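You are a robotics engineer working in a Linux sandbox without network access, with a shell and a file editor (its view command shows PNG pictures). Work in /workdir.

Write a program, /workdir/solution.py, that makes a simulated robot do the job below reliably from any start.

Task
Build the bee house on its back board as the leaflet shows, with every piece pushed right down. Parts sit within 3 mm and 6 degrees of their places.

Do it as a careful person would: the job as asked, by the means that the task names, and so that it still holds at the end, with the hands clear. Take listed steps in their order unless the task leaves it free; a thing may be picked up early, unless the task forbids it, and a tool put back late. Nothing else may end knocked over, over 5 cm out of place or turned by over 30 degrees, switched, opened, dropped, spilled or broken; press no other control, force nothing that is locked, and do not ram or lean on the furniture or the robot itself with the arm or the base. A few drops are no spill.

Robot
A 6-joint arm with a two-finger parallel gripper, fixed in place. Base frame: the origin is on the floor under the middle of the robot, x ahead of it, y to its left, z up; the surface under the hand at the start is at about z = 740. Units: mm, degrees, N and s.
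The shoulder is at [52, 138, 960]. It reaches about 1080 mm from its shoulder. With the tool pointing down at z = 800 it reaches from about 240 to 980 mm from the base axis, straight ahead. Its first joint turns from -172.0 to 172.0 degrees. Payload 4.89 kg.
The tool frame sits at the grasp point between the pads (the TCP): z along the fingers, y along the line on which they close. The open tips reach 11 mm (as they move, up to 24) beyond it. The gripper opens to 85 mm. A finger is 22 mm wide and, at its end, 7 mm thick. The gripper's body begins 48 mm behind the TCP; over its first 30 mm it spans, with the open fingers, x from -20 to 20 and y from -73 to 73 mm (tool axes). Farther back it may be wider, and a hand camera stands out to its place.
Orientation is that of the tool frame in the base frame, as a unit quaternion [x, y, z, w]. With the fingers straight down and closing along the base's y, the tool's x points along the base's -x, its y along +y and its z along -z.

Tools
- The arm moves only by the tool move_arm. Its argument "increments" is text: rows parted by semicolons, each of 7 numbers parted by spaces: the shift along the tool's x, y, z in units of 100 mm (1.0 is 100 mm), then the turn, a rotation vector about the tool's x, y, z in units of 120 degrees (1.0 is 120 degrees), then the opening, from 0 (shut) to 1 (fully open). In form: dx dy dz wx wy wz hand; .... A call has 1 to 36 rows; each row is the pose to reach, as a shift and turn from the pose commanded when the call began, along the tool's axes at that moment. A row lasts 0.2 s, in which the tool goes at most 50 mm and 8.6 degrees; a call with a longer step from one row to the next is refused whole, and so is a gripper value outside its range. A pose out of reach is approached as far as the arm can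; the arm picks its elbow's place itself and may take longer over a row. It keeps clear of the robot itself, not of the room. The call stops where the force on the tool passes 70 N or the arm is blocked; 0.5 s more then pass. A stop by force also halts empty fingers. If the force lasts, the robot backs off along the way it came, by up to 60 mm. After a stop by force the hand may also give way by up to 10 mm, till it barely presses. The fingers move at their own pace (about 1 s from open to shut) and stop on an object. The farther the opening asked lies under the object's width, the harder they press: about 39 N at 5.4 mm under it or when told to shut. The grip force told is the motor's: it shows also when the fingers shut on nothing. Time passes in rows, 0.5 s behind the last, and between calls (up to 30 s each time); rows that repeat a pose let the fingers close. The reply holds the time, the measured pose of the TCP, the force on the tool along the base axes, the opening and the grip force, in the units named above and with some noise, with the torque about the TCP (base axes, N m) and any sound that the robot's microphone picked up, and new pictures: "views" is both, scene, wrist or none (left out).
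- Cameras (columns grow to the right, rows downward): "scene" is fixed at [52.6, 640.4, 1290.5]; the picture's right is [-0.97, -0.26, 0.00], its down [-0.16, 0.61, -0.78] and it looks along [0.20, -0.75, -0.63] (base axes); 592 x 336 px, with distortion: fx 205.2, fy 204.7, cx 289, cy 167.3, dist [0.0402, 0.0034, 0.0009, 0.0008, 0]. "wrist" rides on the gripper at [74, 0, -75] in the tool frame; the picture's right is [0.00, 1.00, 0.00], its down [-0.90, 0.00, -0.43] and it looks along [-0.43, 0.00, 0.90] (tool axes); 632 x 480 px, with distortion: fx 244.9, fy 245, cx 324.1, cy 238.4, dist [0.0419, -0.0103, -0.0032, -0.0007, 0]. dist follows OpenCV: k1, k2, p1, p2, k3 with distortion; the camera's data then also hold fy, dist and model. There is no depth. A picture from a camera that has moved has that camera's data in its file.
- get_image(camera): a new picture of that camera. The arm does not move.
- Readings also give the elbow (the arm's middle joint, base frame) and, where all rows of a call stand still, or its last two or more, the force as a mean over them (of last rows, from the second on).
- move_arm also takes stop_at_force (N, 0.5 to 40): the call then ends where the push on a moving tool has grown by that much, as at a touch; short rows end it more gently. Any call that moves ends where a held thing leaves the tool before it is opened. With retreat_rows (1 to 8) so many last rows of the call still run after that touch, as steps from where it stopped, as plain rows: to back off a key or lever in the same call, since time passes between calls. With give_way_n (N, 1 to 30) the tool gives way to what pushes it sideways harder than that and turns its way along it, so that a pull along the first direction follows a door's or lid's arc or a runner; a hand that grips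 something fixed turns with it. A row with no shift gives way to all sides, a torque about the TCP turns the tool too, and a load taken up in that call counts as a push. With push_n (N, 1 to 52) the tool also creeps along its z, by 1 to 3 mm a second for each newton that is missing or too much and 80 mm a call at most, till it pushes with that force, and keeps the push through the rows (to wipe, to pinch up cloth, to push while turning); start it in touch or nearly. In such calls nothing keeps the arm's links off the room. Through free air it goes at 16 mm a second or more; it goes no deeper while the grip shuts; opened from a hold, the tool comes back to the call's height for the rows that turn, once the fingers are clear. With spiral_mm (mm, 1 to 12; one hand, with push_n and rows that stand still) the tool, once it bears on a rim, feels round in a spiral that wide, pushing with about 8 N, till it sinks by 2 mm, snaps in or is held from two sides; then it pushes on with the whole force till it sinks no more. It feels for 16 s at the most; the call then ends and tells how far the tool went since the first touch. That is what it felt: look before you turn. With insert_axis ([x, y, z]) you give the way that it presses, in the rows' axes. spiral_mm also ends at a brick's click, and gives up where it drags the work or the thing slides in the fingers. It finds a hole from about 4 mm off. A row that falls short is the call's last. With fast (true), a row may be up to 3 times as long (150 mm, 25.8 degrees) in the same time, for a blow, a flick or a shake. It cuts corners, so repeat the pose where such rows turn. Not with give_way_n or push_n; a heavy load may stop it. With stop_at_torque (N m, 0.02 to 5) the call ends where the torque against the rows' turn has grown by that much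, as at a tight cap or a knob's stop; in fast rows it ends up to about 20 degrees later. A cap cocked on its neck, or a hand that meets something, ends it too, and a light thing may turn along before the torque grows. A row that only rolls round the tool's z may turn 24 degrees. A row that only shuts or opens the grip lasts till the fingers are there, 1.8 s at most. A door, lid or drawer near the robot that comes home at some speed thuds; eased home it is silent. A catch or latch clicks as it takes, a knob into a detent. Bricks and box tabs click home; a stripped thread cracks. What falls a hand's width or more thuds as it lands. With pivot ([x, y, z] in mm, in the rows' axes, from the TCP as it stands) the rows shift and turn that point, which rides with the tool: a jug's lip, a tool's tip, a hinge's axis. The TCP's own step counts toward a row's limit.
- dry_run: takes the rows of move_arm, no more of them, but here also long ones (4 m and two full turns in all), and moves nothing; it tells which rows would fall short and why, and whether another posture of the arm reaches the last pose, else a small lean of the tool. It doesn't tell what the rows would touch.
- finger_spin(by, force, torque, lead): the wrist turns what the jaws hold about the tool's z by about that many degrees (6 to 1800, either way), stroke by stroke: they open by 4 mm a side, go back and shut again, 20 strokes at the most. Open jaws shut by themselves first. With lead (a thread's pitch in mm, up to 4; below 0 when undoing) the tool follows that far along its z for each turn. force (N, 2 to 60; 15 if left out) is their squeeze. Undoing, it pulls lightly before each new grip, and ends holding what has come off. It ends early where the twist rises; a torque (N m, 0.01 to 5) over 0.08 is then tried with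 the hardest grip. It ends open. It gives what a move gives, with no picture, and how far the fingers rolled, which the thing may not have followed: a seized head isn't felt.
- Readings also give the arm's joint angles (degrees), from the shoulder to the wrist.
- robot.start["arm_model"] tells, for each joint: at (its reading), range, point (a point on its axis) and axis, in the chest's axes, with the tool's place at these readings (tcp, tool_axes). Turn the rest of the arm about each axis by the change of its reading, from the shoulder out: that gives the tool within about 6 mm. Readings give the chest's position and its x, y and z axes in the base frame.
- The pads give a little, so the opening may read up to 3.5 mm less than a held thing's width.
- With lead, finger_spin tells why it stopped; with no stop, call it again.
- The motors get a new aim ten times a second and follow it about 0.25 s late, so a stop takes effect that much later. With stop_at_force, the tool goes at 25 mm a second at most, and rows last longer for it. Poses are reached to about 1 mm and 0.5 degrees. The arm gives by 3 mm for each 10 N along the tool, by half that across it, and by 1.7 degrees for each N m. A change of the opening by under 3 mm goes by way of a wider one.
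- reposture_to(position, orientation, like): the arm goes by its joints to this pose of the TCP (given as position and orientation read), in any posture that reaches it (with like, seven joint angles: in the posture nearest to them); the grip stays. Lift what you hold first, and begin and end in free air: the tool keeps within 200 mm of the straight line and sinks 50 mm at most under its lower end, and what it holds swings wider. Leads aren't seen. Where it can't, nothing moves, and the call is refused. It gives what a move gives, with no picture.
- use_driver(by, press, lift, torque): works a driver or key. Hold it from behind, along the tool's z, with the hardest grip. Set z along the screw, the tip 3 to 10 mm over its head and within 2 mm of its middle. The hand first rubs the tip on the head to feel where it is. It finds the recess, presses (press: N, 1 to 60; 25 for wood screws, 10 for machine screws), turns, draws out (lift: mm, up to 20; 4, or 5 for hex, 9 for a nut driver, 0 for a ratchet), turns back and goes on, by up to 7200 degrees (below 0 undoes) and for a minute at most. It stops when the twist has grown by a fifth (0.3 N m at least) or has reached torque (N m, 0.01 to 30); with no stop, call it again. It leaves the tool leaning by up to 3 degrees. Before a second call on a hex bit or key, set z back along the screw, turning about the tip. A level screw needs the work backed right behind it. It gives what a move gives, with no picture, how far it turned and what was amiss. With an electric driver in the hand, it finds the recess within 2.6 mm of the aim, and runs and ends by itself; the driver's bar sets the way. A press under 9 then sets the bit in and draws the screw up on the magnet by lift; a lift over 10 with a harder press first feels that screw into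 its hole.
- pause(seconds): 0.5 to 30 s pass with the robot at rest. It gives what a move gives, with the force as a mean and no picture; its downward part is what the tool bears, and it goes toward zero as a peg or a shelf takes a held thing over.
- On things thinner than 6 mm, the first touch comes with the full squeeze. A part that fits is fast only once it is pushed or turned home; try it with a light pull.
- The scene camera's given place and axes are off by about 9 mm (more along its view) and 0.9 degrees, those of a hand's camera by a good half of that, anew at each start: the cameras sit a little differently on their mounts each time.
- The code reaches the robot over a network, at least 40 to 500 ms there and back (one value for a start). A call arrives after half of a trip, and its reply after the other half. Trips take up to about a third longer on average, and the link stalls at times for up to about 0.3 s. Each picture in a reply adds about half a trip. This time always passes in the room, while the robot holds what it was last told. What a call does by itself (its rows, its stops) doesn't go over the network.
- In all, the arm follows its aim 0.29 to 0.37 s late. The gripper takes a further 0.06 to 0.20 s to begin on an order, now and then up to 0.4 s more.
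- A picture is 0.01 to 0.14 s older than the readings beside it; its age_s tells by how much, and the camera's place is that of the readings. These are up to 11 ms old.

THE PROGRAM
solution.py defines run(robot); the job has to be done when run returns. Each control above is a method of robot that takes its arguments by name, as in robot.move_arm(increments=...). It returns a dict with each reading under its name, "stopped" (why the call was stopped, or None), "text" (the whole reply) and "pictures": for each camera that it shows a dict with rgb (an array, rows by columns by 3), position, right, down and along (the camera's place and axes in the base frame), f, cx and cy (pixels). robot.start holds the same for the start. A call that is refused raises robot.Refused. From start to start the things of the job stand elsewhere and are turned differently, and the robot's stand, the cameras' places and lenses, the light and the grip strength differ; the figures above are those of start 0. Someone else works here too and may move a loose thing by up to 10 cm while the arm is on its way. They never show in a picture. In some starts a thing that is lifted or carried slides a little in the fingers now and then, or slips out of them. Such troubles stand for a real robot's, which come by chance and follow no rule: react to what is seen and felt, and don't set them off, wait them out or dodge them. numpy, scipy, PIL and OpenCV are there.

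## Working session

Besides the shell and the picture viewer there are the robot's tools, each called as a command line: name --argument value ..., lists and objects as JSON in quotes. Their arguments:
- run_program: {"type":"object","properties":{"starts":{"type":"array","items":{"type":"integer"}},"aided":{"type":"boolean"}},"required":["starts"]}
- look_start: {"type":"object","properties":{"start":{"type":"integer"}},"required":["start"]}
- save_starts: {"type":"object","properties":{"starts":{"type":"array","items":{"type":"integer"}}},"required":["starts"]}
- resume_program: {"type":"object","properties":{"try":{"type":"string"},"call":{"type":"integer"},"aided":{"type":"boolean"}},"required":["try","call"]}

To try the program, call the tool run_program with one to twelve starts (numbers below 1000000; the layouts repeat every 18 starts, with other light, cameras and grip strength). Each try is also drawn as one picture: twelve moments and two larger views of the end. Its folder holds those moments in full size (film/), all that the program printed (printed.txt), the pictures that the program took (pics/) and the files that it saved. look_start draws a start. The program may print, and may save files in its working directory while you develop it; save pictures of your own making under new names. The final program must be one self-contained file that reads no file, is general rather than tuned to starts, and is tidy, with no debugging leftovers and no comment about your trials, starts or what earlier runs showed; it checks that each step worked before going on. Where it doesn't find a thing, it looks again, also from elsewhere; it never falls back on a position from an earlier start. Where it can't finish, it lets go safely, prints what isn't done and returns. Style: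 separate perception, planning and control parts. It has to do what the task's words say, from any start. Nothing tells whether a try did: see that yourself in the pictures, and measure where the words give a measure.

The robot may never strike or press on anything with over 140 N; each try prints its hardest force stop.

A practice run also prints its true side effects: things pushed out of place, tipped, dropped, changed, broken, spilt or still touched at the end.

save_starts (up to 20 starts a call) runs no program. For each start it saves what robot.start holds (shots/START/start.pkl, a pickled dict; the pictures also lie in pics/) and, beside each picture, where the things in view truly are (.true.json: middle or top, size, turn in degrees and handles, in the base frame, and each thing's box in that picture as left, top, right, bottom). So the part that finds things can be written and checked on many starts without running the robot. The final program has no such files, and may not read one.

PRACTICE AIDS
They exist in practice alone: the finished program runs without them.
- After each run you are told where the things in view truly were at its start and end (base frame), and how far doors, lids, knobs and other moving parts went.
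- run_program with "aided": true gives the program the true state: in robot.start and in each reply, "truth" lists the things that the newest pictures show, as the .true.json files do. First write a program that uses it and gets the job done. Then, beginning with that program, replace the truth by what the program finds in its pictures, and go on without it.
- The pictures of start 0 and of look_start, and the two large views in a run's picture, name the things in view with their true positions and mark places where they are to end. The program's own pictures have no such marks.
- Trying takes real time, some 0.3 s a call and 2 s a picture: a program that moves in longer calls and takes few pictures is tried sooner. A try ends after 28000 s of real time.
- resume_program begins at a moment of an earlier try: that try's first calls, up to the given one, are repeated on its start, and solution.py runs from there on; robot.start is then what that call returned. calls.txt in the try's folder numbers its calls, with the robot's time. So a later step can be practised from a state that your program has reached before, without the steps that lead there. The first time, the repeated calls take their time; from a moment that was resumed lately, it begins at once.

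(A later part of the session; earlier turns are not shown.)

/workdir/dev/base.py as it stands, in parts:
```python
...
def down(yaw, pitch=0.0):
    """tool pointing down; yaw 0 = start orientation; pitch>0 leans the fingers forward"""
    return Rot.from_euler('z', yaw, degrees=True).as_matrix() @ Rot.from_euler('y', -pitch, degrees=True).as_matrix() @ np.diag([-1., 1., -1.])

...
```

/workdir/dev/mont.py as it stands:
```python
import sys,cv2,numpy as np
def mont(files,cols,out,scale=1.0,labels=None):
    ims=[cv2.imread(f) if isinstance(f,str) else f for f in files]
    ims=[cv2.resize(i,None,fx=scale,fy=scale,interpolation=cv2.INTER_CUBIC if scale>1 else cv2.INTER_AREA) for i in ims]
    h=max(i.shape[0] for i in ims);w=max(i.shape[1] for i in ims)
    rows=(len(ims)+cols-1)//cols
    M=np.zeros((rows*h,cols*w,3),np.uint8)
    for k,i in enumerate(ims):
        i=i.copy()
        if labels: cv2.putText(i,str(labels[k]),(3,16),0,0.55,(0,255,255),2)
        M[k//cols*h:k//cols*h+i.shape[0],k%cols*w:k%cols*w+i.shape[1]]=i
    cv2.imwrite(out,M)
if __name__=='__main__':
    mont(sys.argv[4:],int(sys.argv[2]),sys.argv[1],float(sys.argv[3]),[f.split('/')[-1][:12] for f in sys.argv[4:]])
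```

View /workdir/dev/a.png

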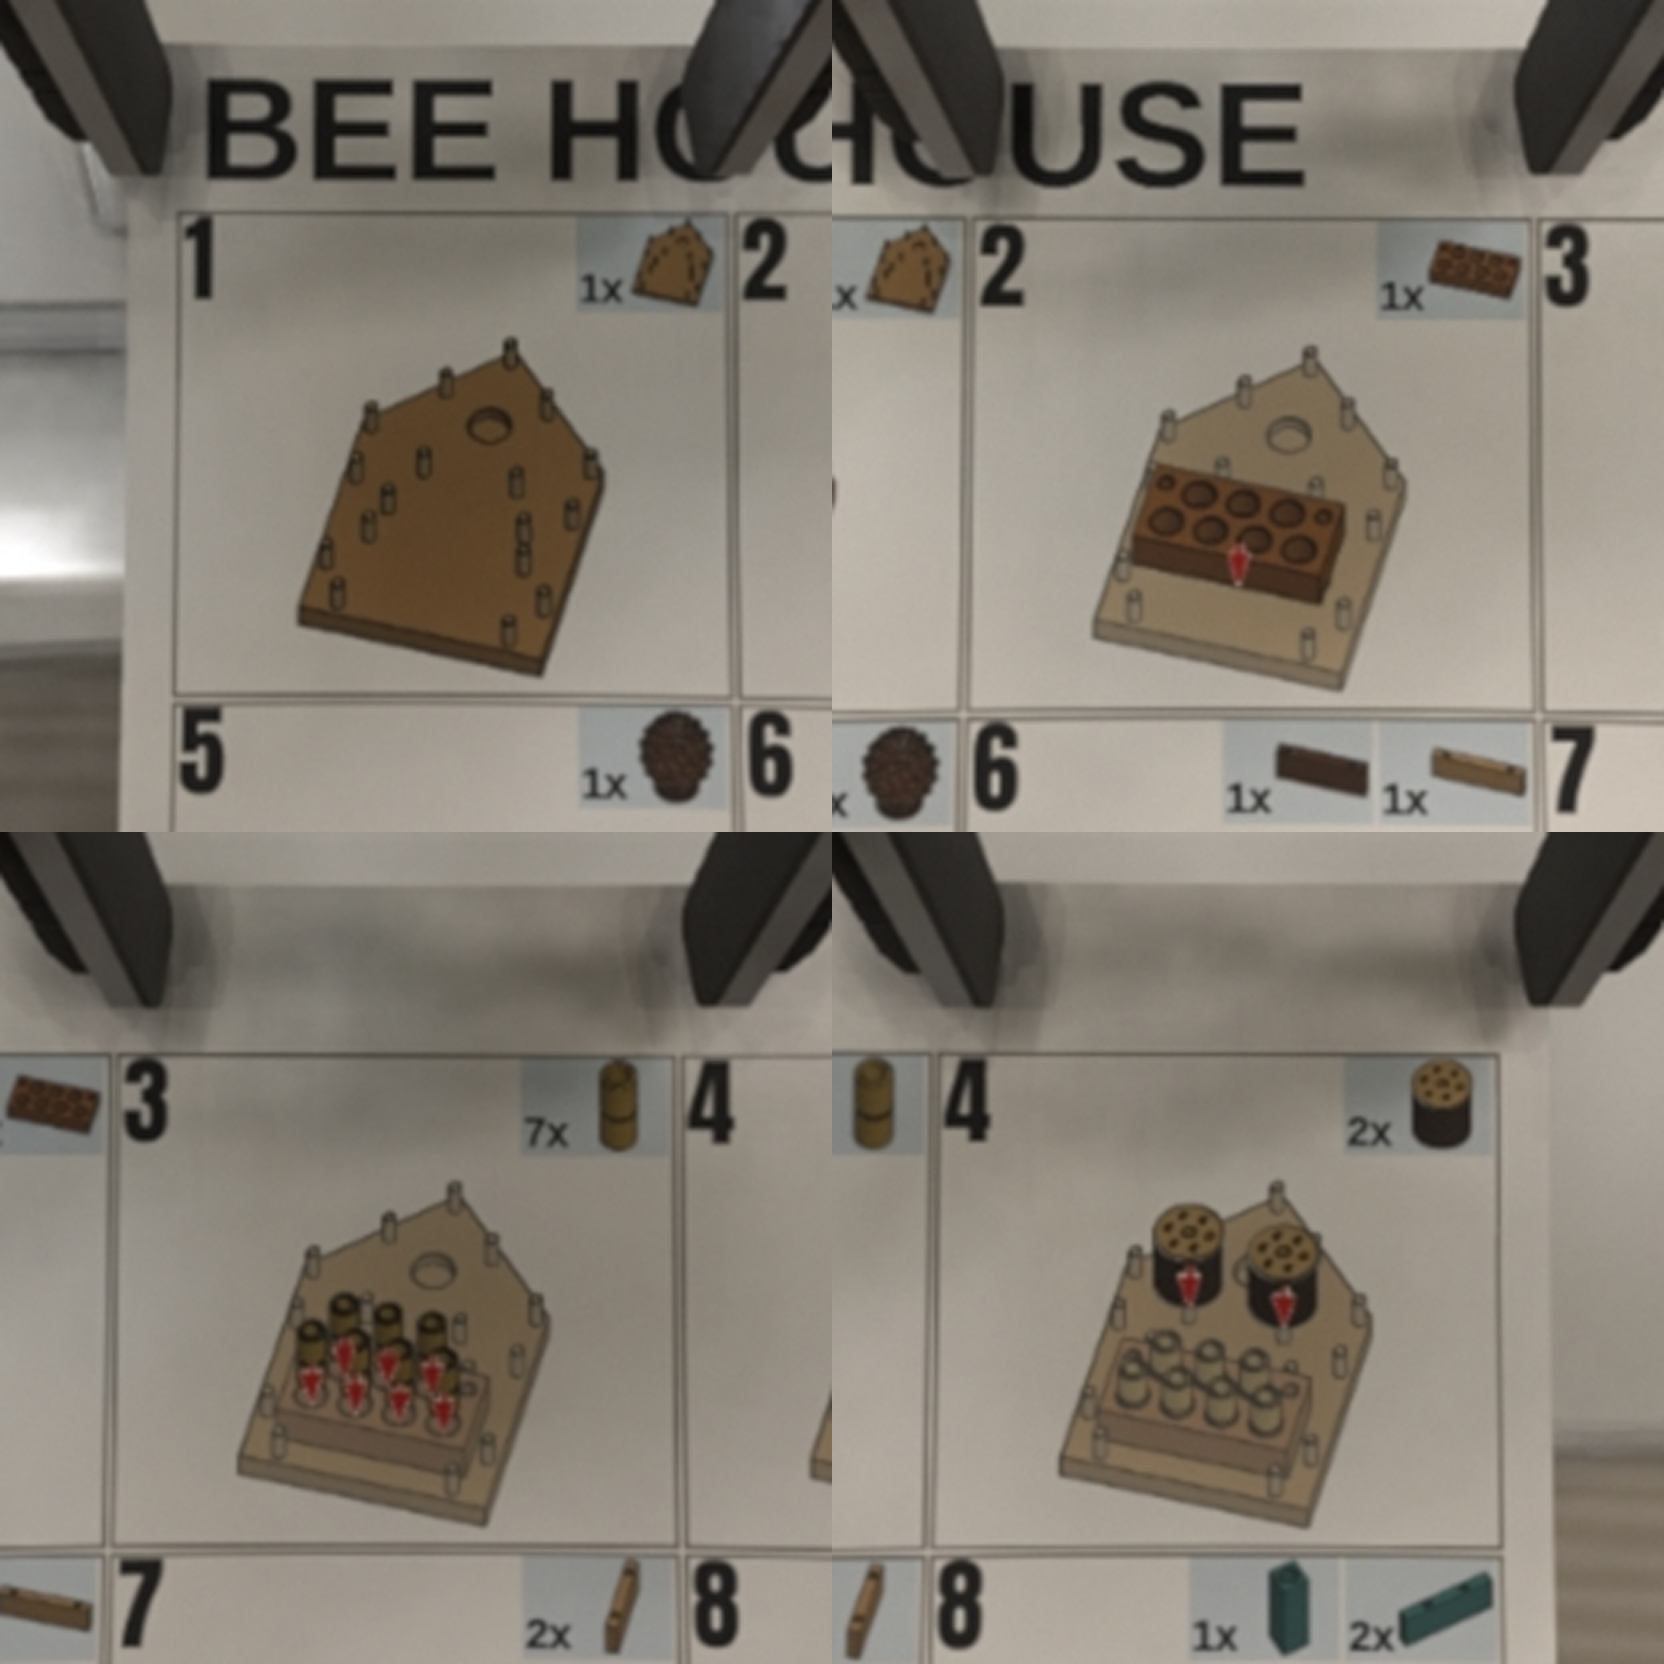

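View /workdir/dev/b.png

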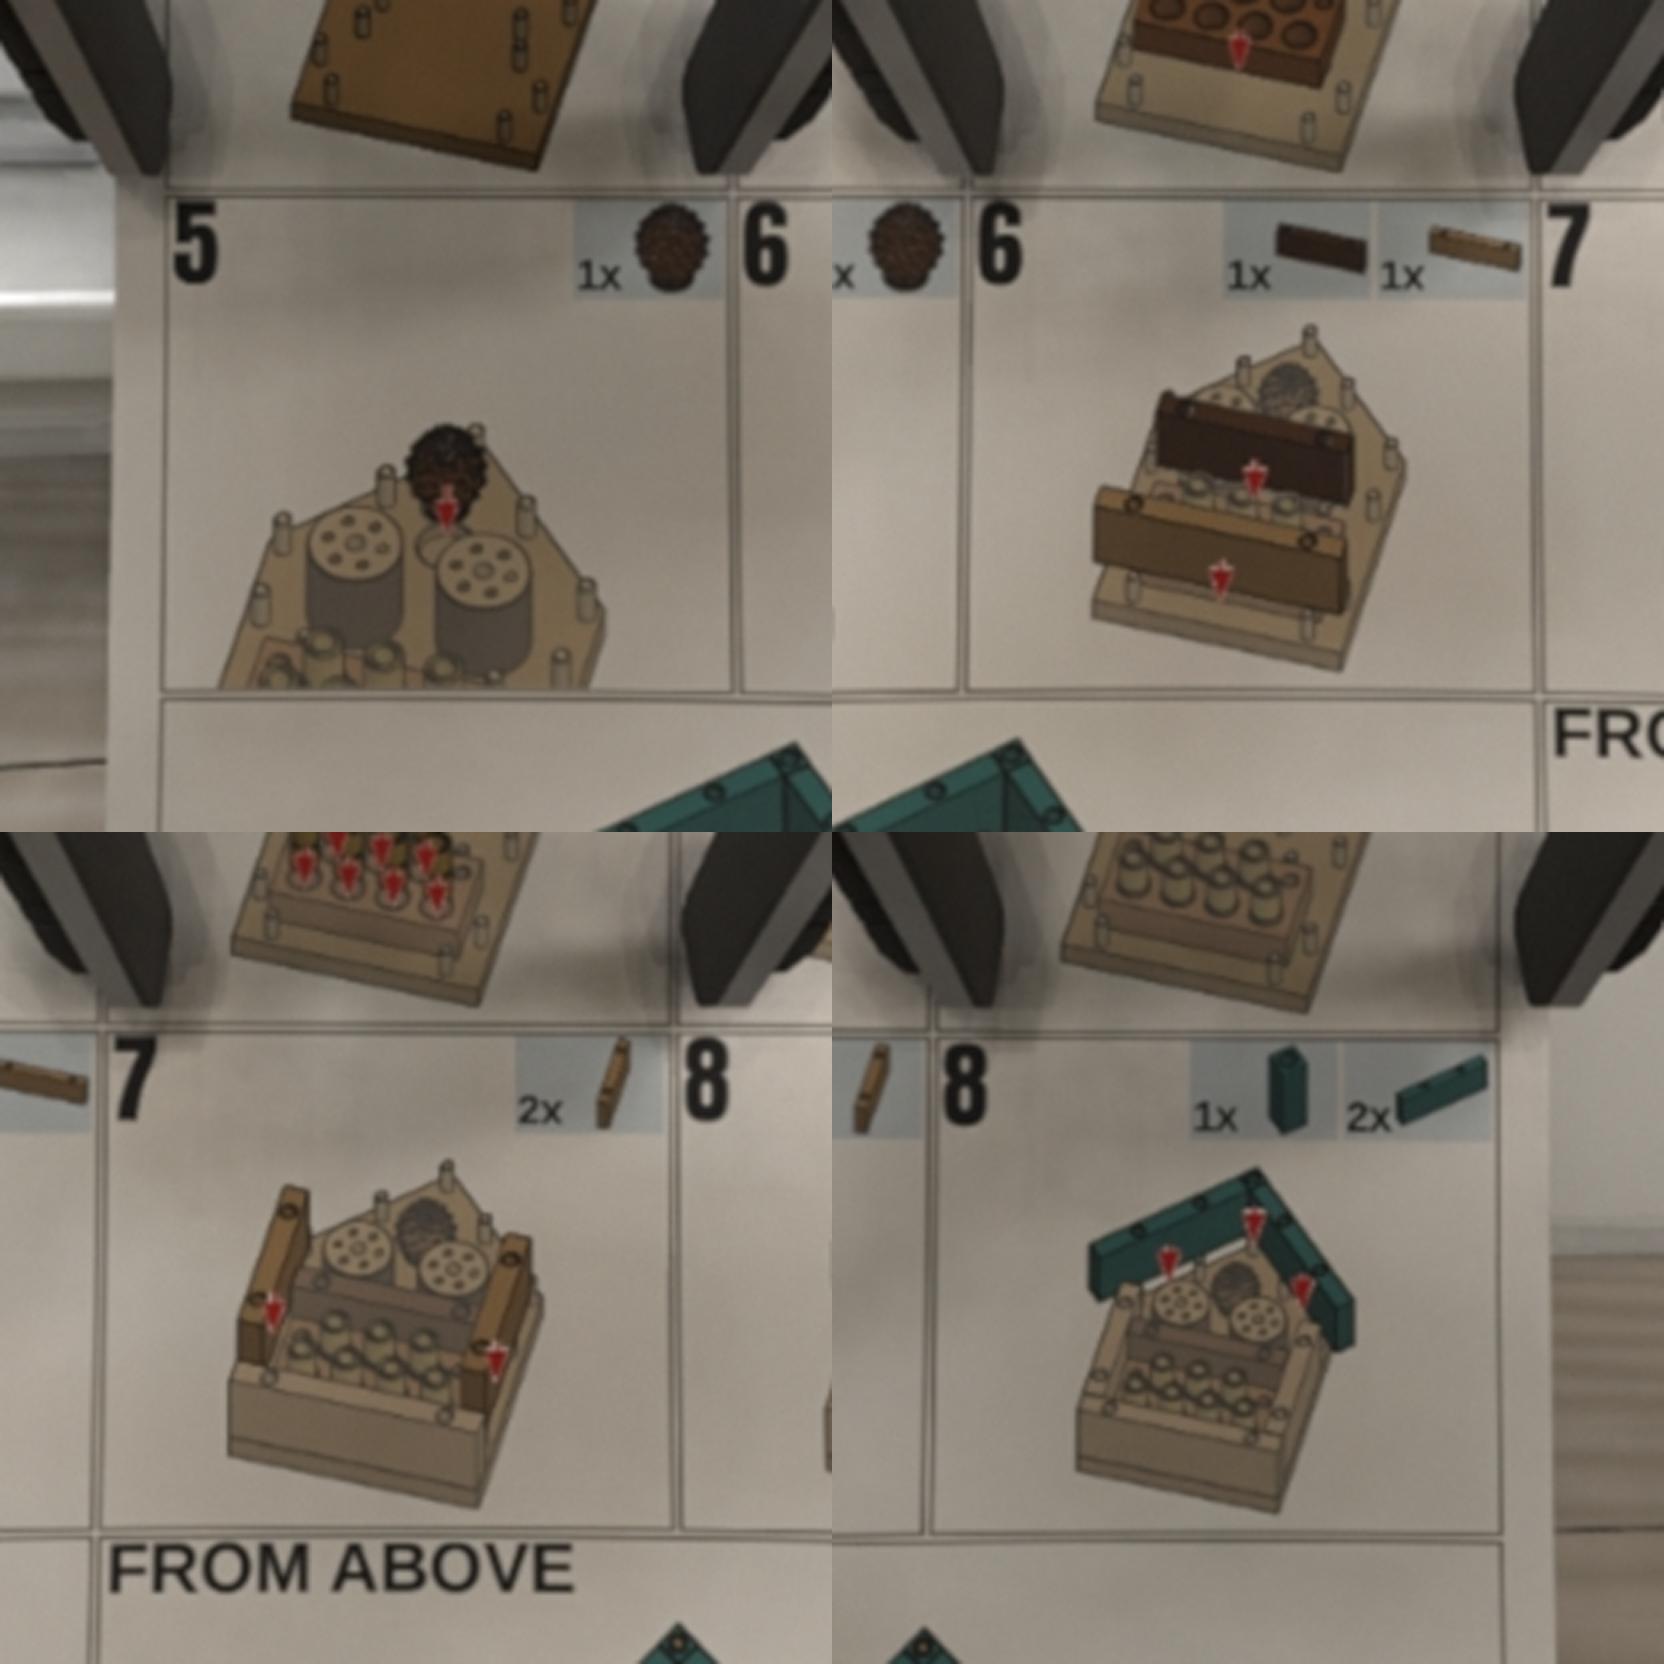

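View /workdir/dev/c.png

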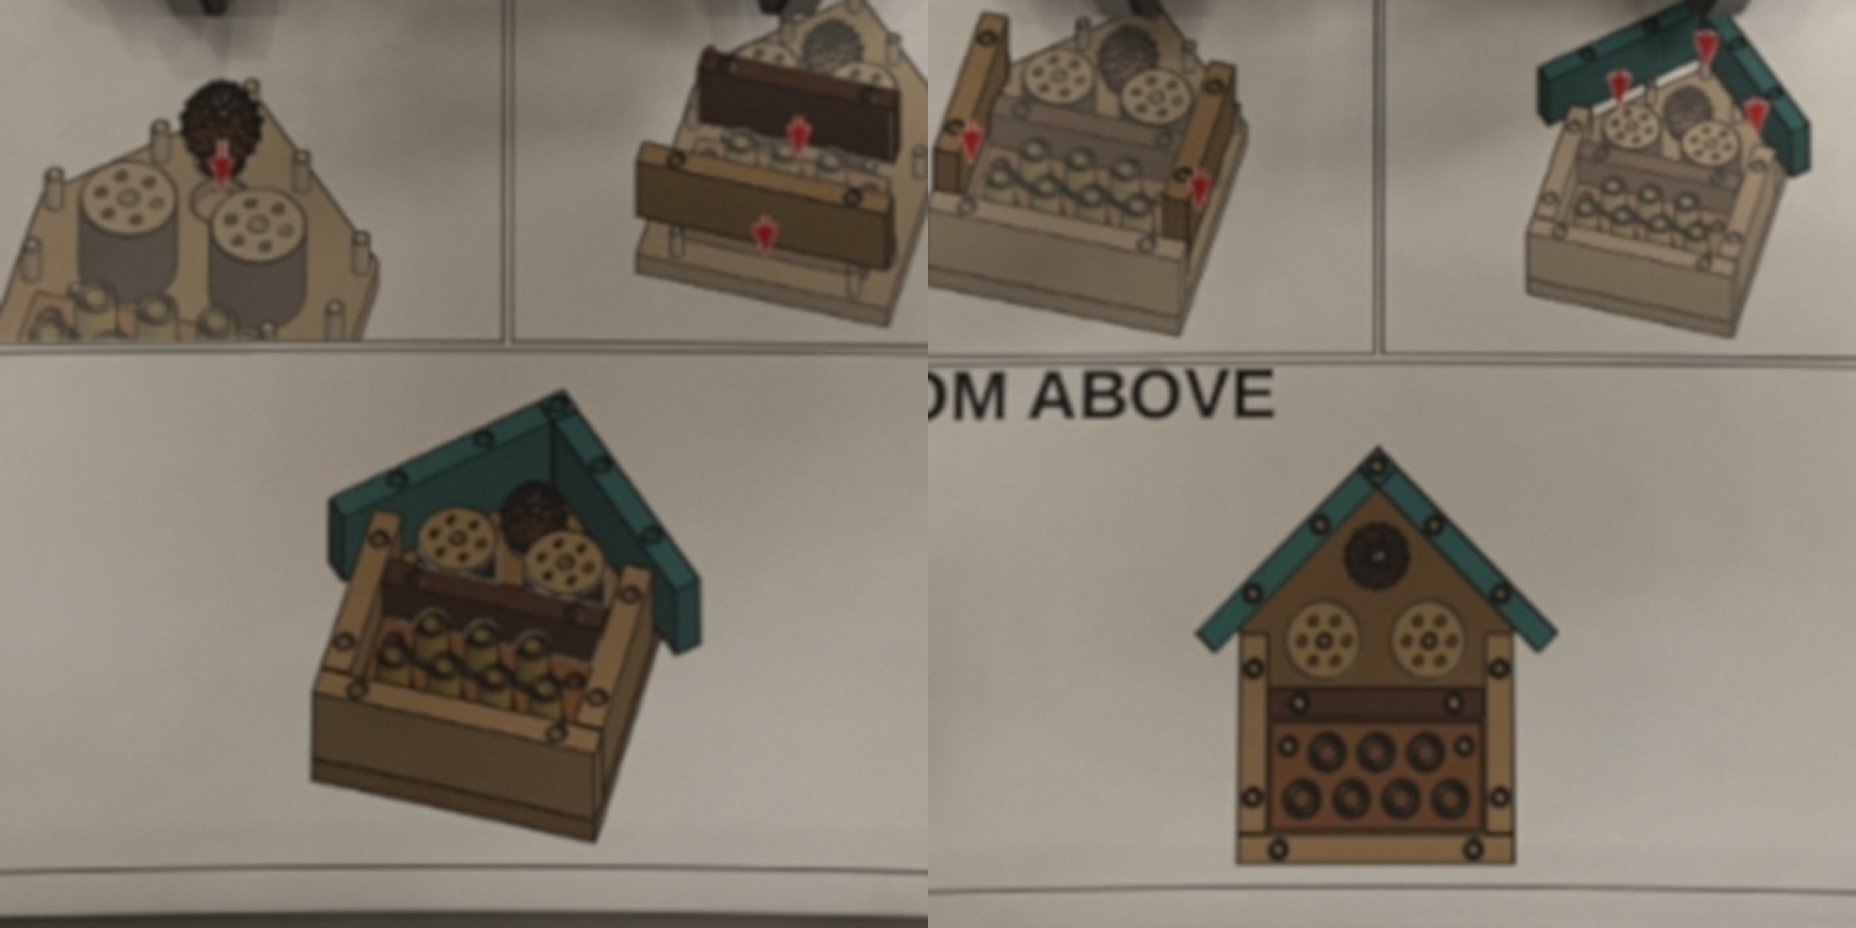

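```bash
cd /workdir; python3 - <<'E'
import sys; sys.path.insert(0,'dev')
from mont import *
import pickle
L=pickle.load(open('runs/004_start0/log.pkl','rb'))
ids=list(range(13,25))
mont([L[i]['pictures']['wrist']['rgb'][:380,80:560,::-1] for i in ids],4,'dev/a.png',1,ids)
ids=list(range(26,38))
mont([L[i]['pictures']['wrist']['rgb'][60:360,170:480,::-1] for i in ids],4,'dev/b.png',1.5,ids)
seen={}
for r in L:
    for t in r.get('truth',[]):
        seen[(t['name'],tuple(t['centre']))]=t
for k,t in seen.items():
    if 'board' not in k[0] and 'bamboo' not in k[0]: print(t)
E
```

```text
{'name': 'ridge post', 'centre': [979.0, 393.0, 767.0], 'size': [16.0, 16.0, 55.0], 'yaw': 152.0, 'tilt': 0, 'foot_top_z': [740.0, 795.0]}
{'name': 'nesting block', 'centre': [651.0, -7.0, 754.0], 'size': [120.0, 58.0, 28.0], 'yaw': -82.0, 'tilt': 0, 'foot_top_z': [740.0, 768.0]}
```

View /workdir/dev/a.png

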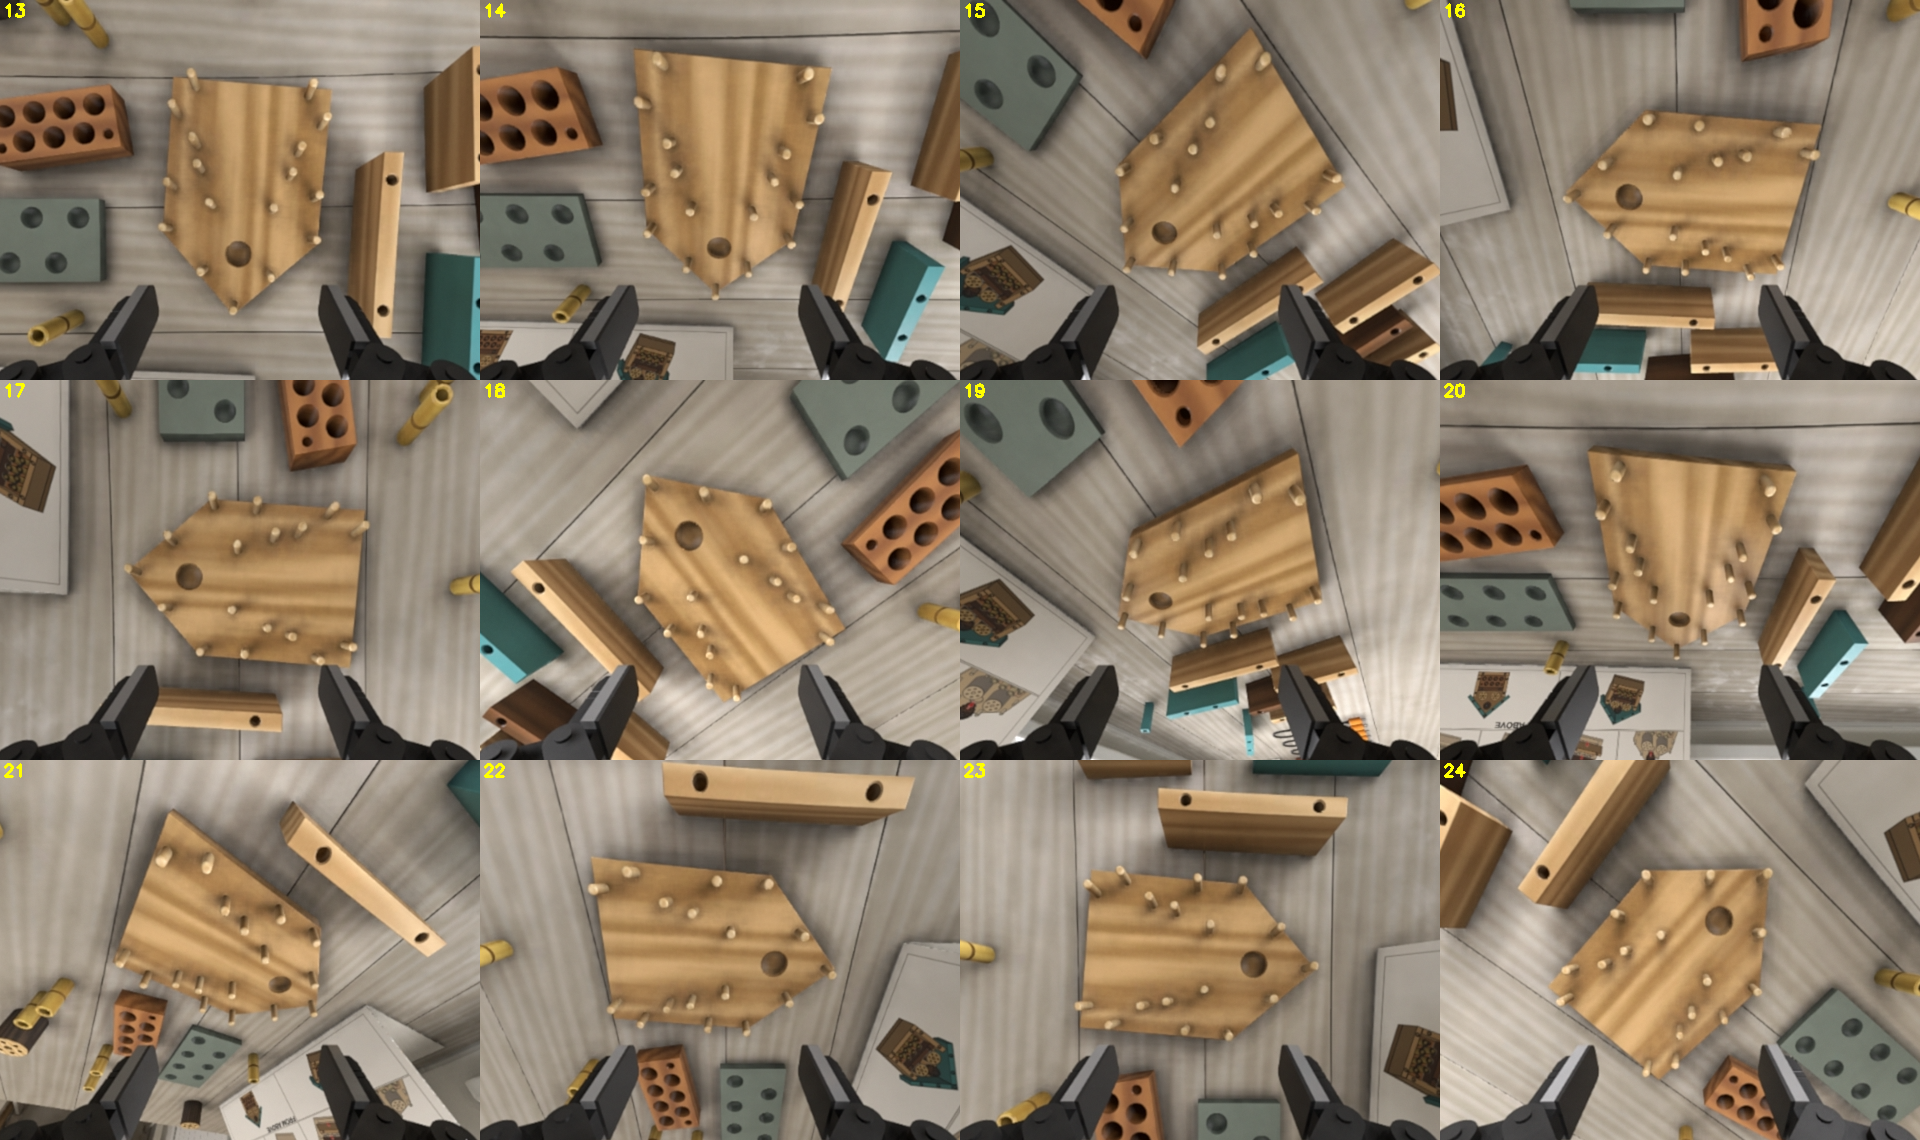

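View /workdir/dev/b.png

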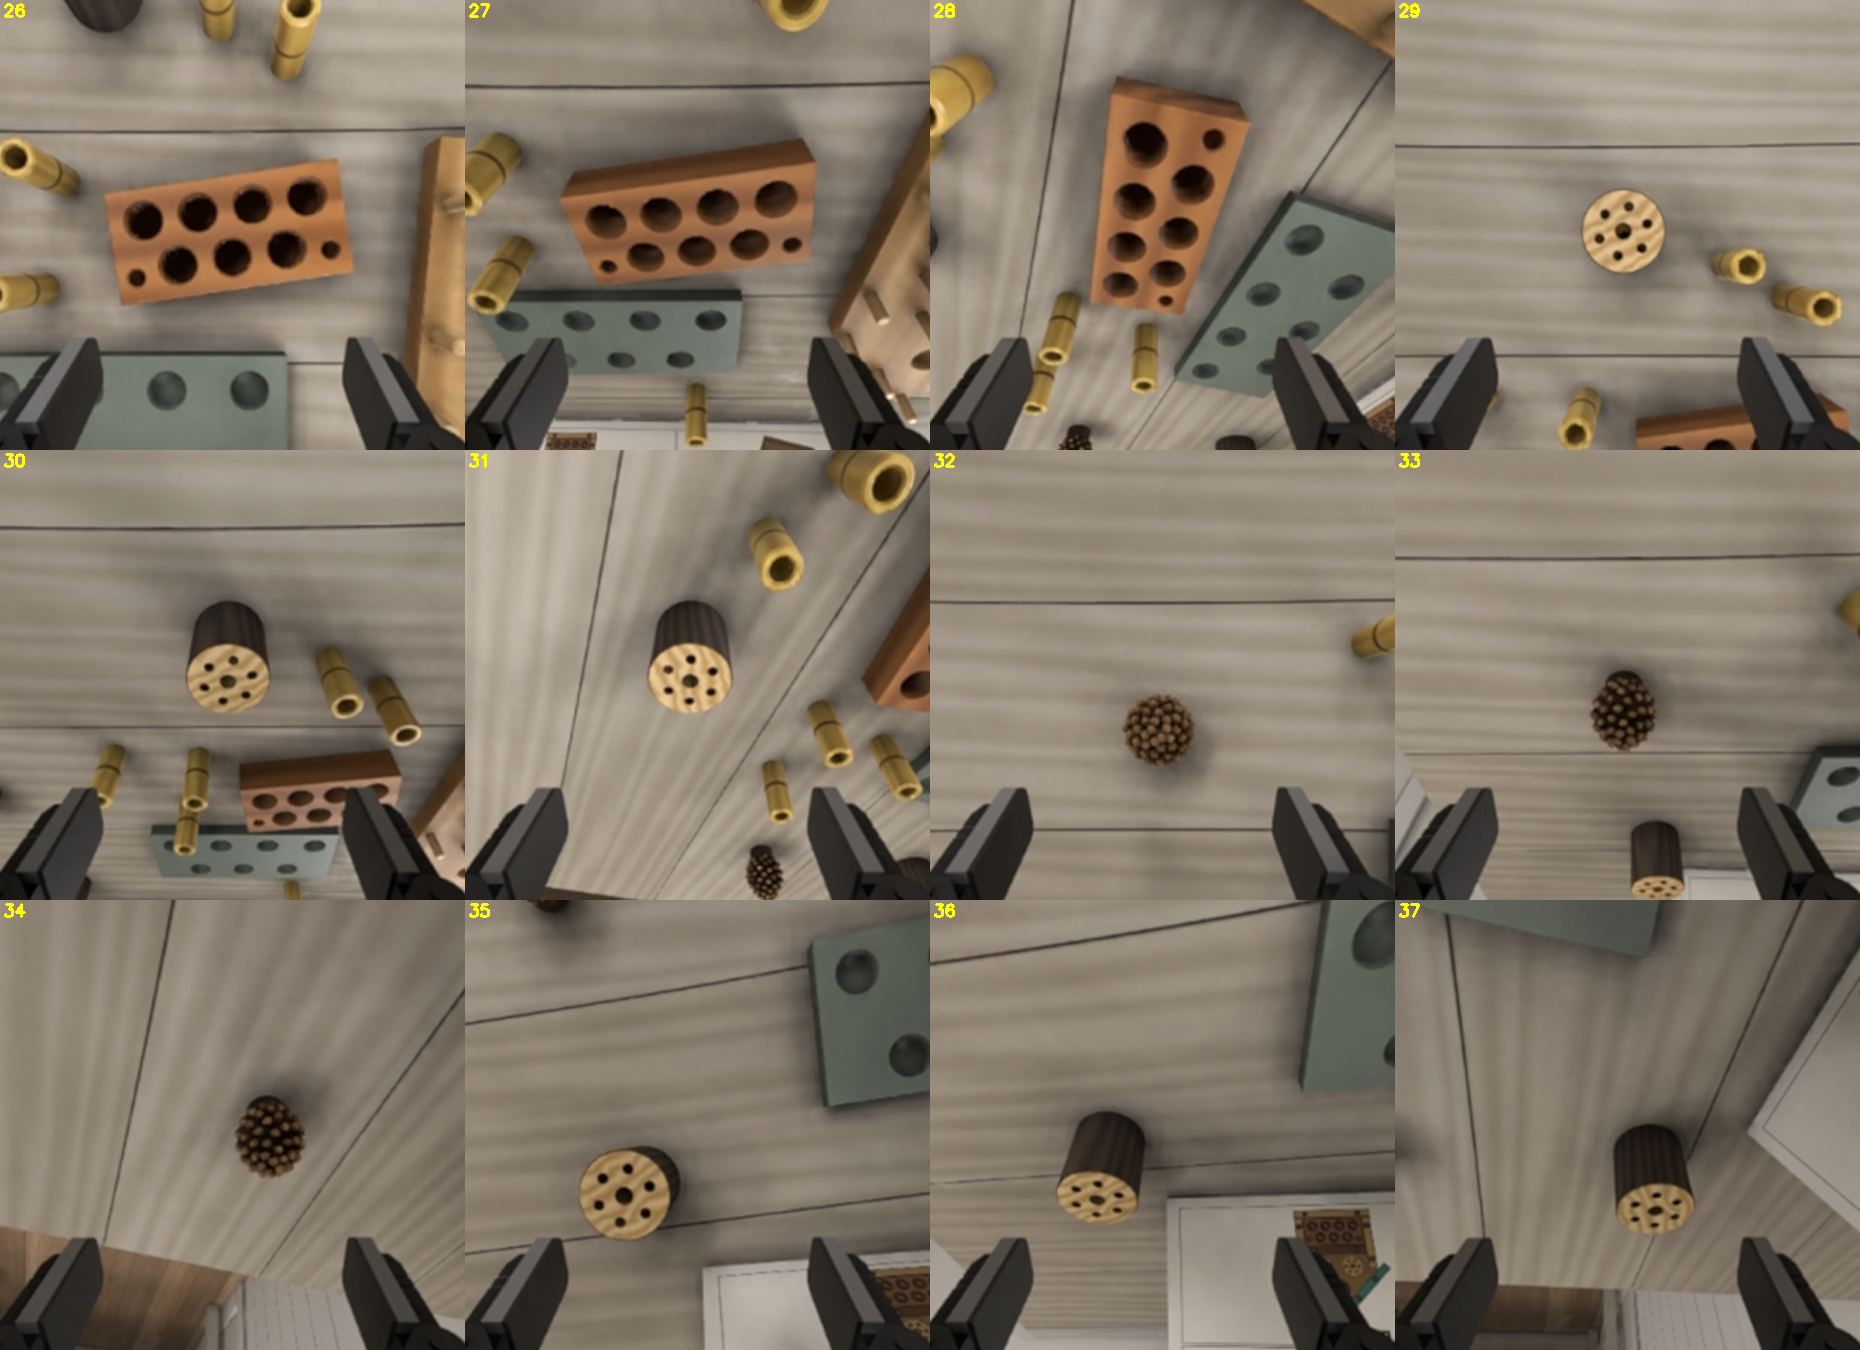

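```bash
cd /workdir
cat > dev/meas1.py <<'E'
import pickle,numpy as np,cv2,sys
from scipy.spatial.transform import Rotation as Rot
from scipy.optimize import least_squares
L=pickle.load(open('runs/004_start0/log.pkl','rb'))
class V:
    def __init__(s,p):
        s.rgb=p['rgb'];s.R0=np.c_[p['right'],p['down'],p['along']];s.R0=Rot.from_matrix(s.R0).as_matrix();s.p0=np.array(p['position'])
        s.K=np.array([[p['f'],0,p['cx']],[0,p['fy'],p['cy']],[0,0,1]]);s.d=np.array(p['dist'])
    def pose(s,c): return s.R0@Rot.from_rotvec(np.radians(c[3:6])).as_matrix(), s.p0+s.R0@c[:3]
    def proj(s,X,c):
        R,p=s.pose(c);Xc=(np.atleast_2d(X)-p)@R
        x,y=Xc[:,0]/Xc[:,2],Xc[:,1]/Xc[:,2];r=x*x+y*y;k1,k2,p1,p2,k3=s.d
        g=1+r*(k1+r*(k2+r*k3))
        return np.c_[(x*g+2*p1*x*y+p2*(r+2*x*x))*s.K[0,0]+s.K[0,2],(y*g+p1*(r+2*y*y)+2*p2*x*y)*s.K[1,1]+s.K[1,2]]
    def ortho(s,c,o,yaw,z,ext,res):
        u,v=np.meshgrid(np.arange(ext[0],ext[1],res),np.arange(ext[3],ext[2],-res))
        a=np.radians(yaw);X=np.stack([o[0]+u*np.cos(a)-v*np.sin(a),o[1]+u*np.sin(a)+v*np.cos(a),0*u+z],-1)
        m=s.proj(X.reshape(-1,3),c).reshape(u.shape+(2,)).astype('f4')
        return cv2.remap(s.rgb,m[...,0],m[...,1],cv2.INTER_CUBIC)
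Vs={i:V(r['pictures']['wrist']) for i,r in enumerate(L) if 'wrist' in r['pictures']}
E
python3 - <<'E'
exec(open('dev/meas1.py').read())
# mount consistency
for i in (2,13,16,20,26,33,40):
    r=L[i];v=Vs[i];Rt=Rot.from_quat(r['orientation']).as_matrix()
    print(np.round(v.R0.T@(np.array(r['position'])-v.p0),2),np.round(Rot.from_matrix(v.R0.T@Rt).as_rotvec(degrees=True),2))
sys.path.insert(0,'dev');from mont import *
c=np.zeros(6)
mont([Vs[i].ortho(c,(651,-7),-82,768,(-70,70,-40,40),0.3)[:,:,::-1] for i in (26,27,28,13,14,17)],3,'dev/a.png')
E
```

```text
[ 0.41 33.37 99.9 ] [ 20.01  19.99 -88.37]
[  0.16  34.12 100.31] [ 19.97  20.01 -88.27]
[  0.38  34.26 100.68] [ 19.96  20.05 -88.46]
[  0.41  33.88 100.2 ] [ 20.08  19.99 -88.36]
[  0.47  34.15 100.43] [ 20.    20.05 -88.3 ]
[  0.11  33.83 100.26] [ 20.01  19.98 -88.38]
[  0.25  33.98 100.52] [ 19.98  20.   -88.45]
```

View /workdir/dev/a.png

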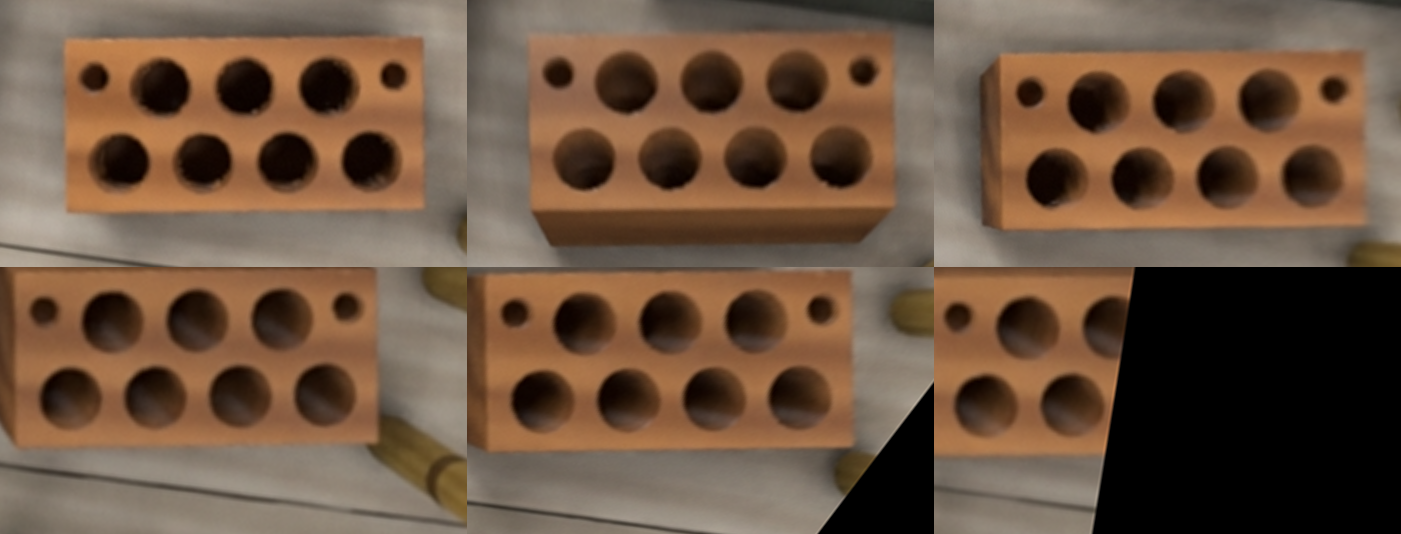

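```bash
cd /workdir; mkdir -p src; cat > dev/ef.py <<'E'
"""prototype edge fitter for measuring the kit"""
import numpy as np,cv2
from scipy.spatial.transform import Rotation as Rot
from scipy.optimize import least_squares
def rz(a):
    a=np.radians(a);c,s=np.cos(a),np.sin(a);return np.array([[c,-s,0],[s,c,0],[0,0,1.]])
def circle(x,y,z,r,n=16):
    a=np.arange(n)*2*np.pi/n;return np.c_[x+r*np.cos(a),y+r*np.sin(a),z+0*a],np.c_[-np.sin(a),np.cos(a),0*a]
def line(a,b,n):
    a=np.array(a,float);b=np.array(b,float);t=(np.arange(n)+1)/(n+1)
    return a+t[:,None]*(b-a),np.tile((b-a)/np.linalg.norm(b-a),(n,1))
def rect(l,w): return [(-l/2,-w/2),(l/2,-w/2),(l/2,w/2),(-l/2,w/2)]
def outline(poly,z,ns): return [line((*poly[i],z),(*poly[(i+1)%len(poly)],z),ns[i]) for i in range(len(poly))]
def ngon(x,y,r,n=10): return [(x+r*np.cos(a),y+r*np.sin(a)) for a in np.arange(n)*2*np.pi/n]
def planes(poly,z0,z1):
    P=np.array(poly,float);e=np.roll(P,-1,0)-P;n=np.c_[e[:,1],-e[:,0]];n/=np.linalg.norm(n,axis=1)[:,None]
    return np.r_[np.c_[n,0*n[:,0]],[[0,0,1],[0,0,-1]]],np.r_[(n*P).sum(1),z1,-z0]
def hidden(X,eye,solids):
    h=np.zeros(len(X),bool);D=eye-X
    for N,d in solids:
        a=X@N.T-(d-0.5);b=D@N.T
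        with np.errstate(all='ignore'): t=-a/b
        lo=np.where(b<0,t,0).max(1);hi=np.where(b>0,t,1).min(1)
        h|=(np.maximum(lo,0)<np.minimum(hi,1))
    return h
def search(img,uv,n,reach):
    s=np.arange(-reach-1,reach+1.01,0.5);t=np.c_[-n[:,1],n[:,0]]
    pr=0
    for k in(-1,0,1):
        m=(uv[:,None]+s[None,:,None]*n[:,None]+k*t[:,None]).astype('f4')
        pr=pr+cv2.remap(img,m[...,0],m[...,1],cv2.INTER_CUBIC)/3
    g=np.linalg.norm(pr[:,2:]-pr[:,:-2],axis=2);s=s[1:-1]
    pk=(g[:,1:-1]>=g[:,2:])&(g[:,1:-1]>g[:,:-2])
    sc=np.where(pk,np.minimum(g[:,1:-1],30)*np.exp(-0.5*(s[1:-1]/(reach*0.6))**2),0)
    k=sc.argmax(1)+1;i=np.arange(len(k));a,b,c=g[i,k-1],g[i,k],g[i,k+1]
    return s[k]+0.25*(a-c)/np.minimum(a-2*b+c,-1e-6),np.where(sc.max(1)>0,b,0)
def fit(views,model,x0,free,reaches,verbose=True,minstr=5):
    """model(x, eye)-> X,T,solids ; x dict of params incl 'c' calibration"""
    x=dict(x0);keys=[k for k in free];sz=[np.size(x[k]) for k in keys]
    def unpack(v):
        y=dict(x);o=0
        for k,n in zip(keys,sz): y[k]=v[o:o+n] if np.ndim(x[k]) else v[o];o+=n
        return y
    for reach in reaches:
        obs=[];X,T,S=model(x)
        for v in views:
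            R,p=v.pose(x['c']);uv=v.proj(X,x['c']);t=v.proj(X+0.1*T,x['c'])-uv;t/=np.linalg.norm(t,axis=1)[:,None]+1e-12;n=np.c_[t[:,1],-t[:,0]]
            ok=((X-p)@R[:,2]>40)&(uv[:,0]>10)&(uv[:,0]<622)&(uv[:,1]>10)&((uv[:,1]<275)|((uv[:,1]<390)&(uv[:,0]>245)&(uv[:,0]<390)))&~hidden(X,p,S)
            i=np.flatnonzero(ok)
            if not len(i): continue
            if not hasattr(v,'f'): v.f=cv2.GaussianBlur(v.rgb.astype('f4'),(0,0),0.6)
            o,st=search(v.f,uv[i],n[i],reach);g=st>minstr
            obs.append((v,i[g],(uv[i]+o[:,None]*n[i])[g],n[i][g]))
        def res(vv):
            y=unpack(vv);X,_,_=model(y)
            return np.concatenate([((v.proj(X[i],y['c'])-m)*n).sum(1) for v,i,m,n in obs]+[1e-2*(vv-v0)])
        v0=np.concatenate([np.ravel(x[k]) for k in keys]).astype(float)
        r=least_squares(res,v0,loss='cauchy',f_scale=max(0.3,reach/8),max_nfev=15);x=unpack(r.x)
        if verbose: print(reach,len(r.fun),'mad',np.round(np.median(np.abs(r.fun)),3),np.round(x['c'],2))
    x['_obs']=[(v,i,((v.proj(model(x)[0][i],x['c'])-m)*n).sum(1),n) for v,i,m,n in obs]
    return x
def put(parts,pose):
    R=rz(pose[2]);t=np.array([pose[0],pose[1],pose[3]])
    E,S=parts
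    return np.concatenate([e[0] for e in E])@R.T+t,np.concatenate([e[1] for e in E])@R.T,[(N@R.T,d+N@R.T@t) for N,d in S]
def join(l): return np.concatenate([a[0] for a in l]),np.concatenate([a[1] for a in l]),sum([a[2] for a in l],[])
E
cat > dev/meas2.py <<'E'
exec(open('dev/meas1.py').read())
sys.path.insert(0,'dev');from mont import *;from ef import *
def block(x):
    s,y1,y2,r,px,py,pr=x['blk']
    E=outline(rect(*x['blw']),0,[20,10,20,10])+[circle(k*s,y1,0,r) for k in(-1.5,-.5,.5,1.5)]+[circle(k*s,y2,0,r) for k in(-1,0,1)]+[circle(k*px,py,0,pr,10) for k in(-1,1)]
    return E,[planes(rect(120,58),-28,0)]
x=dict(c=np.zeros(6),blk=np.array([28,-12,12.5,10.3,50,16,4.7]),blw=np.array([120.,58]),pb=np.array([651,-7,-82,768.]))
# coarse: hand-picked small hole centres in the rectified pictures
pts={26:((94,77),(394,75)),27:((91,73),(396,71)),28:((96,92),(400,89)),13:((44,43),(346,40)),14:((47,46),(354,43))}
obs=[]
for i,q in pts.items():
    for k,(a,b) in zip((-1,1),q):
        X=rz(-82)@np.array([a*.3-70,40-b*.3,0])+[651,-7,768];obs.append((i,k,Vs[i].proj(X,x['c'])[0]))
f=lambda v:np.concatenate([Vs[i].proj(rz(-82)@np.array([k*50,16,0])+[651+v[6],-7+v[7],768],v[:6])[0]-m for i,k,m in obs]+[v*0.1])
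r=least_squares(f,np.zeros(8));print(r.x,np.abs(r.fun).max());x['c']=r.x[:6]
def board(l,h,r): return outline(rect(l,16),0,[16,3,16,3])+[circle(k*h,0,0,r,10) for k in(-1,1)],[planes(rect(l,16),-55,0)]
x.update(pf=np.array([765,294,177,795.]),ps=np.array([658,369,3,795.]),pr=np.array([840,369,-2,795.]),ph=np.array([715,419,6,795.]),ps2=np.array([701,471,3,795.]),pr2=np.array([840,575,-111,795.]),
  df=np.array([156,55,4.7]),ds=np.array([108,36,4.7]),dr=np.array([130,27,4.7]),dh=np.array([122,44,4.7]))
def model(x): return join([put(block(x),x['pb'])]+[put(board(*x[d]),x[p]) for d,p in(('df','pf'),('ds','ps'),('dr','pr'),('dh','ph'),('ds','ps2'),('dr','pr2'))])
ids=[i for i in Vs if i>=13]
x=fit([Vs[i] for i in ids],model,x,['c','pb'],[5,4])
x=fit([Vs[i] for i in ids],model,x,['c','pb','blk','blw','pf','ps','pr','ph','ps2','pr2','df','ds','dr','dh'],[4,3,2,2])
for k,v in x.items():
    if k!='_obs':print(k,np.round(v,2))
for v,i,r,n in x['_obs']:
    if len(i)>60:
        g=np.abs(r)<1;print([k for k in Vs if Vs[k] is v][0],len(i),np.round(np.median(np.abs(r)),2),np.round(np.linalg.lstsq(n[g],r[g],rcond=None)[0],2),end=' | ')
del x['_obs'];pickle.dump(x,open('dev/x.pkl','wb'))
c=x['c']
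mont([Vs[i].ortho(c,(721,172),-95,z,(-90,90,-125,125),0.35)[:,:,::-1] for z in(760,780) for i in (13,17,23)],3,'dev/a.png')
E
time python3 dev/meas2.py
```

```text
[ 5.16727229e+00 -1.49250121e+00 -1.85954331e+01 -3.92752804e-03
 -6.76827818e-01  1.56010923e-01 -1.53783988e-02  5.37953041e-02] 1.8595433057433102
5 5672 mad 0.388 [  4.88  -2.36 -19.02  -0.19  -0.53   0.12]
4 5691 mad 0.391 [  4.88  -2.41 -19.02  -0.21  -0.53   0.12]
4 5740 mad 0.239 [  4.77  -1.98 -19.18  -0.16  -0.5    0.13]
3 5721 mad 0.232 [  4.74  -2.   -19.17  -0.16  -0.49   0.13]
2 5694 mad 0.232 [  4.77  -1.99 -19.18  -0.16  -0.5    0.13]
2 5691 mad 0.233 [  4.75  -2.   -19.18  -0.16  -0.5    0.13]
c [  4.75  -2.   -19.18  -0.16  -0.5    0.13]
blk [ 27.96 -12.61  12.39  10.05  50.13  15.93   4.46]
blw [119.8   57.68]
pb [651.11  -6.89 -81.69 768.37]
pf [765.23 293.98 176.58 795.22]
ps [659.05 368.81   2.62 795.4 ]
pr [840.53 369.23  -2.45 795.32]
ph [715.24 419.29   6.2  795.44]
ps2 [701.83 470.86   3.01 795.48]
pr2 [ 840.75  574.1  -111.47  795.6 ]
df [155.62  54.92   4.44]
ds [107.65  34.92   4.53]
dr [129.35  26.96   4.38]
dh [121.56  43.93   4.48]
13 314 0.2 [-0.2  -0.11] | 14 305 0.27 [-0.09 -0.26] | 15 90 0.12 [0.11 0.06] | 16 139 0.19 [ 0.05 -0.02] | 17 119 0.24 [-0.18  0.22] | 18 268 0.24 [0.08 0.13] | 19 220 0.3 [-0.07 -0.09] | 20 340 0.23 [0.15 0.22] | 21 160 0.26 [-0.01  0.1 ] | 22 233 0.28 [ 0.29 -0.01] | 23 112 0.22 [ 0.15 -0.09] | 24 174 0.21 [0.06 0.  ] | 26 197 0.46 [0.09 0.24] | 27 192 0.24 [-0.13 -0.08] | 28 191 0.22 [-0.   -0.06] | 30 112 0.14 [-0.    0.07] | 31 190 0.26 [-0.04 -0.06] | 40 284 0.17 [ 0.01 -0.13] | 41 333 0.25 [0.09 0.04] | 42 292 0.23 [-0.11  0.12] | 43 273 0.19 [0.13 0.  ] | 44 274 0.2 [0.09 0.05] | 45 181 0.27 [-0.13  0.15] | 46 286 0.25 [-0.13 -0.07] | 47 226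 0.22 [ 0.06 -0.01] | 
real	0m17.996s
user	0m21.716s
sys	0m1.774s
```

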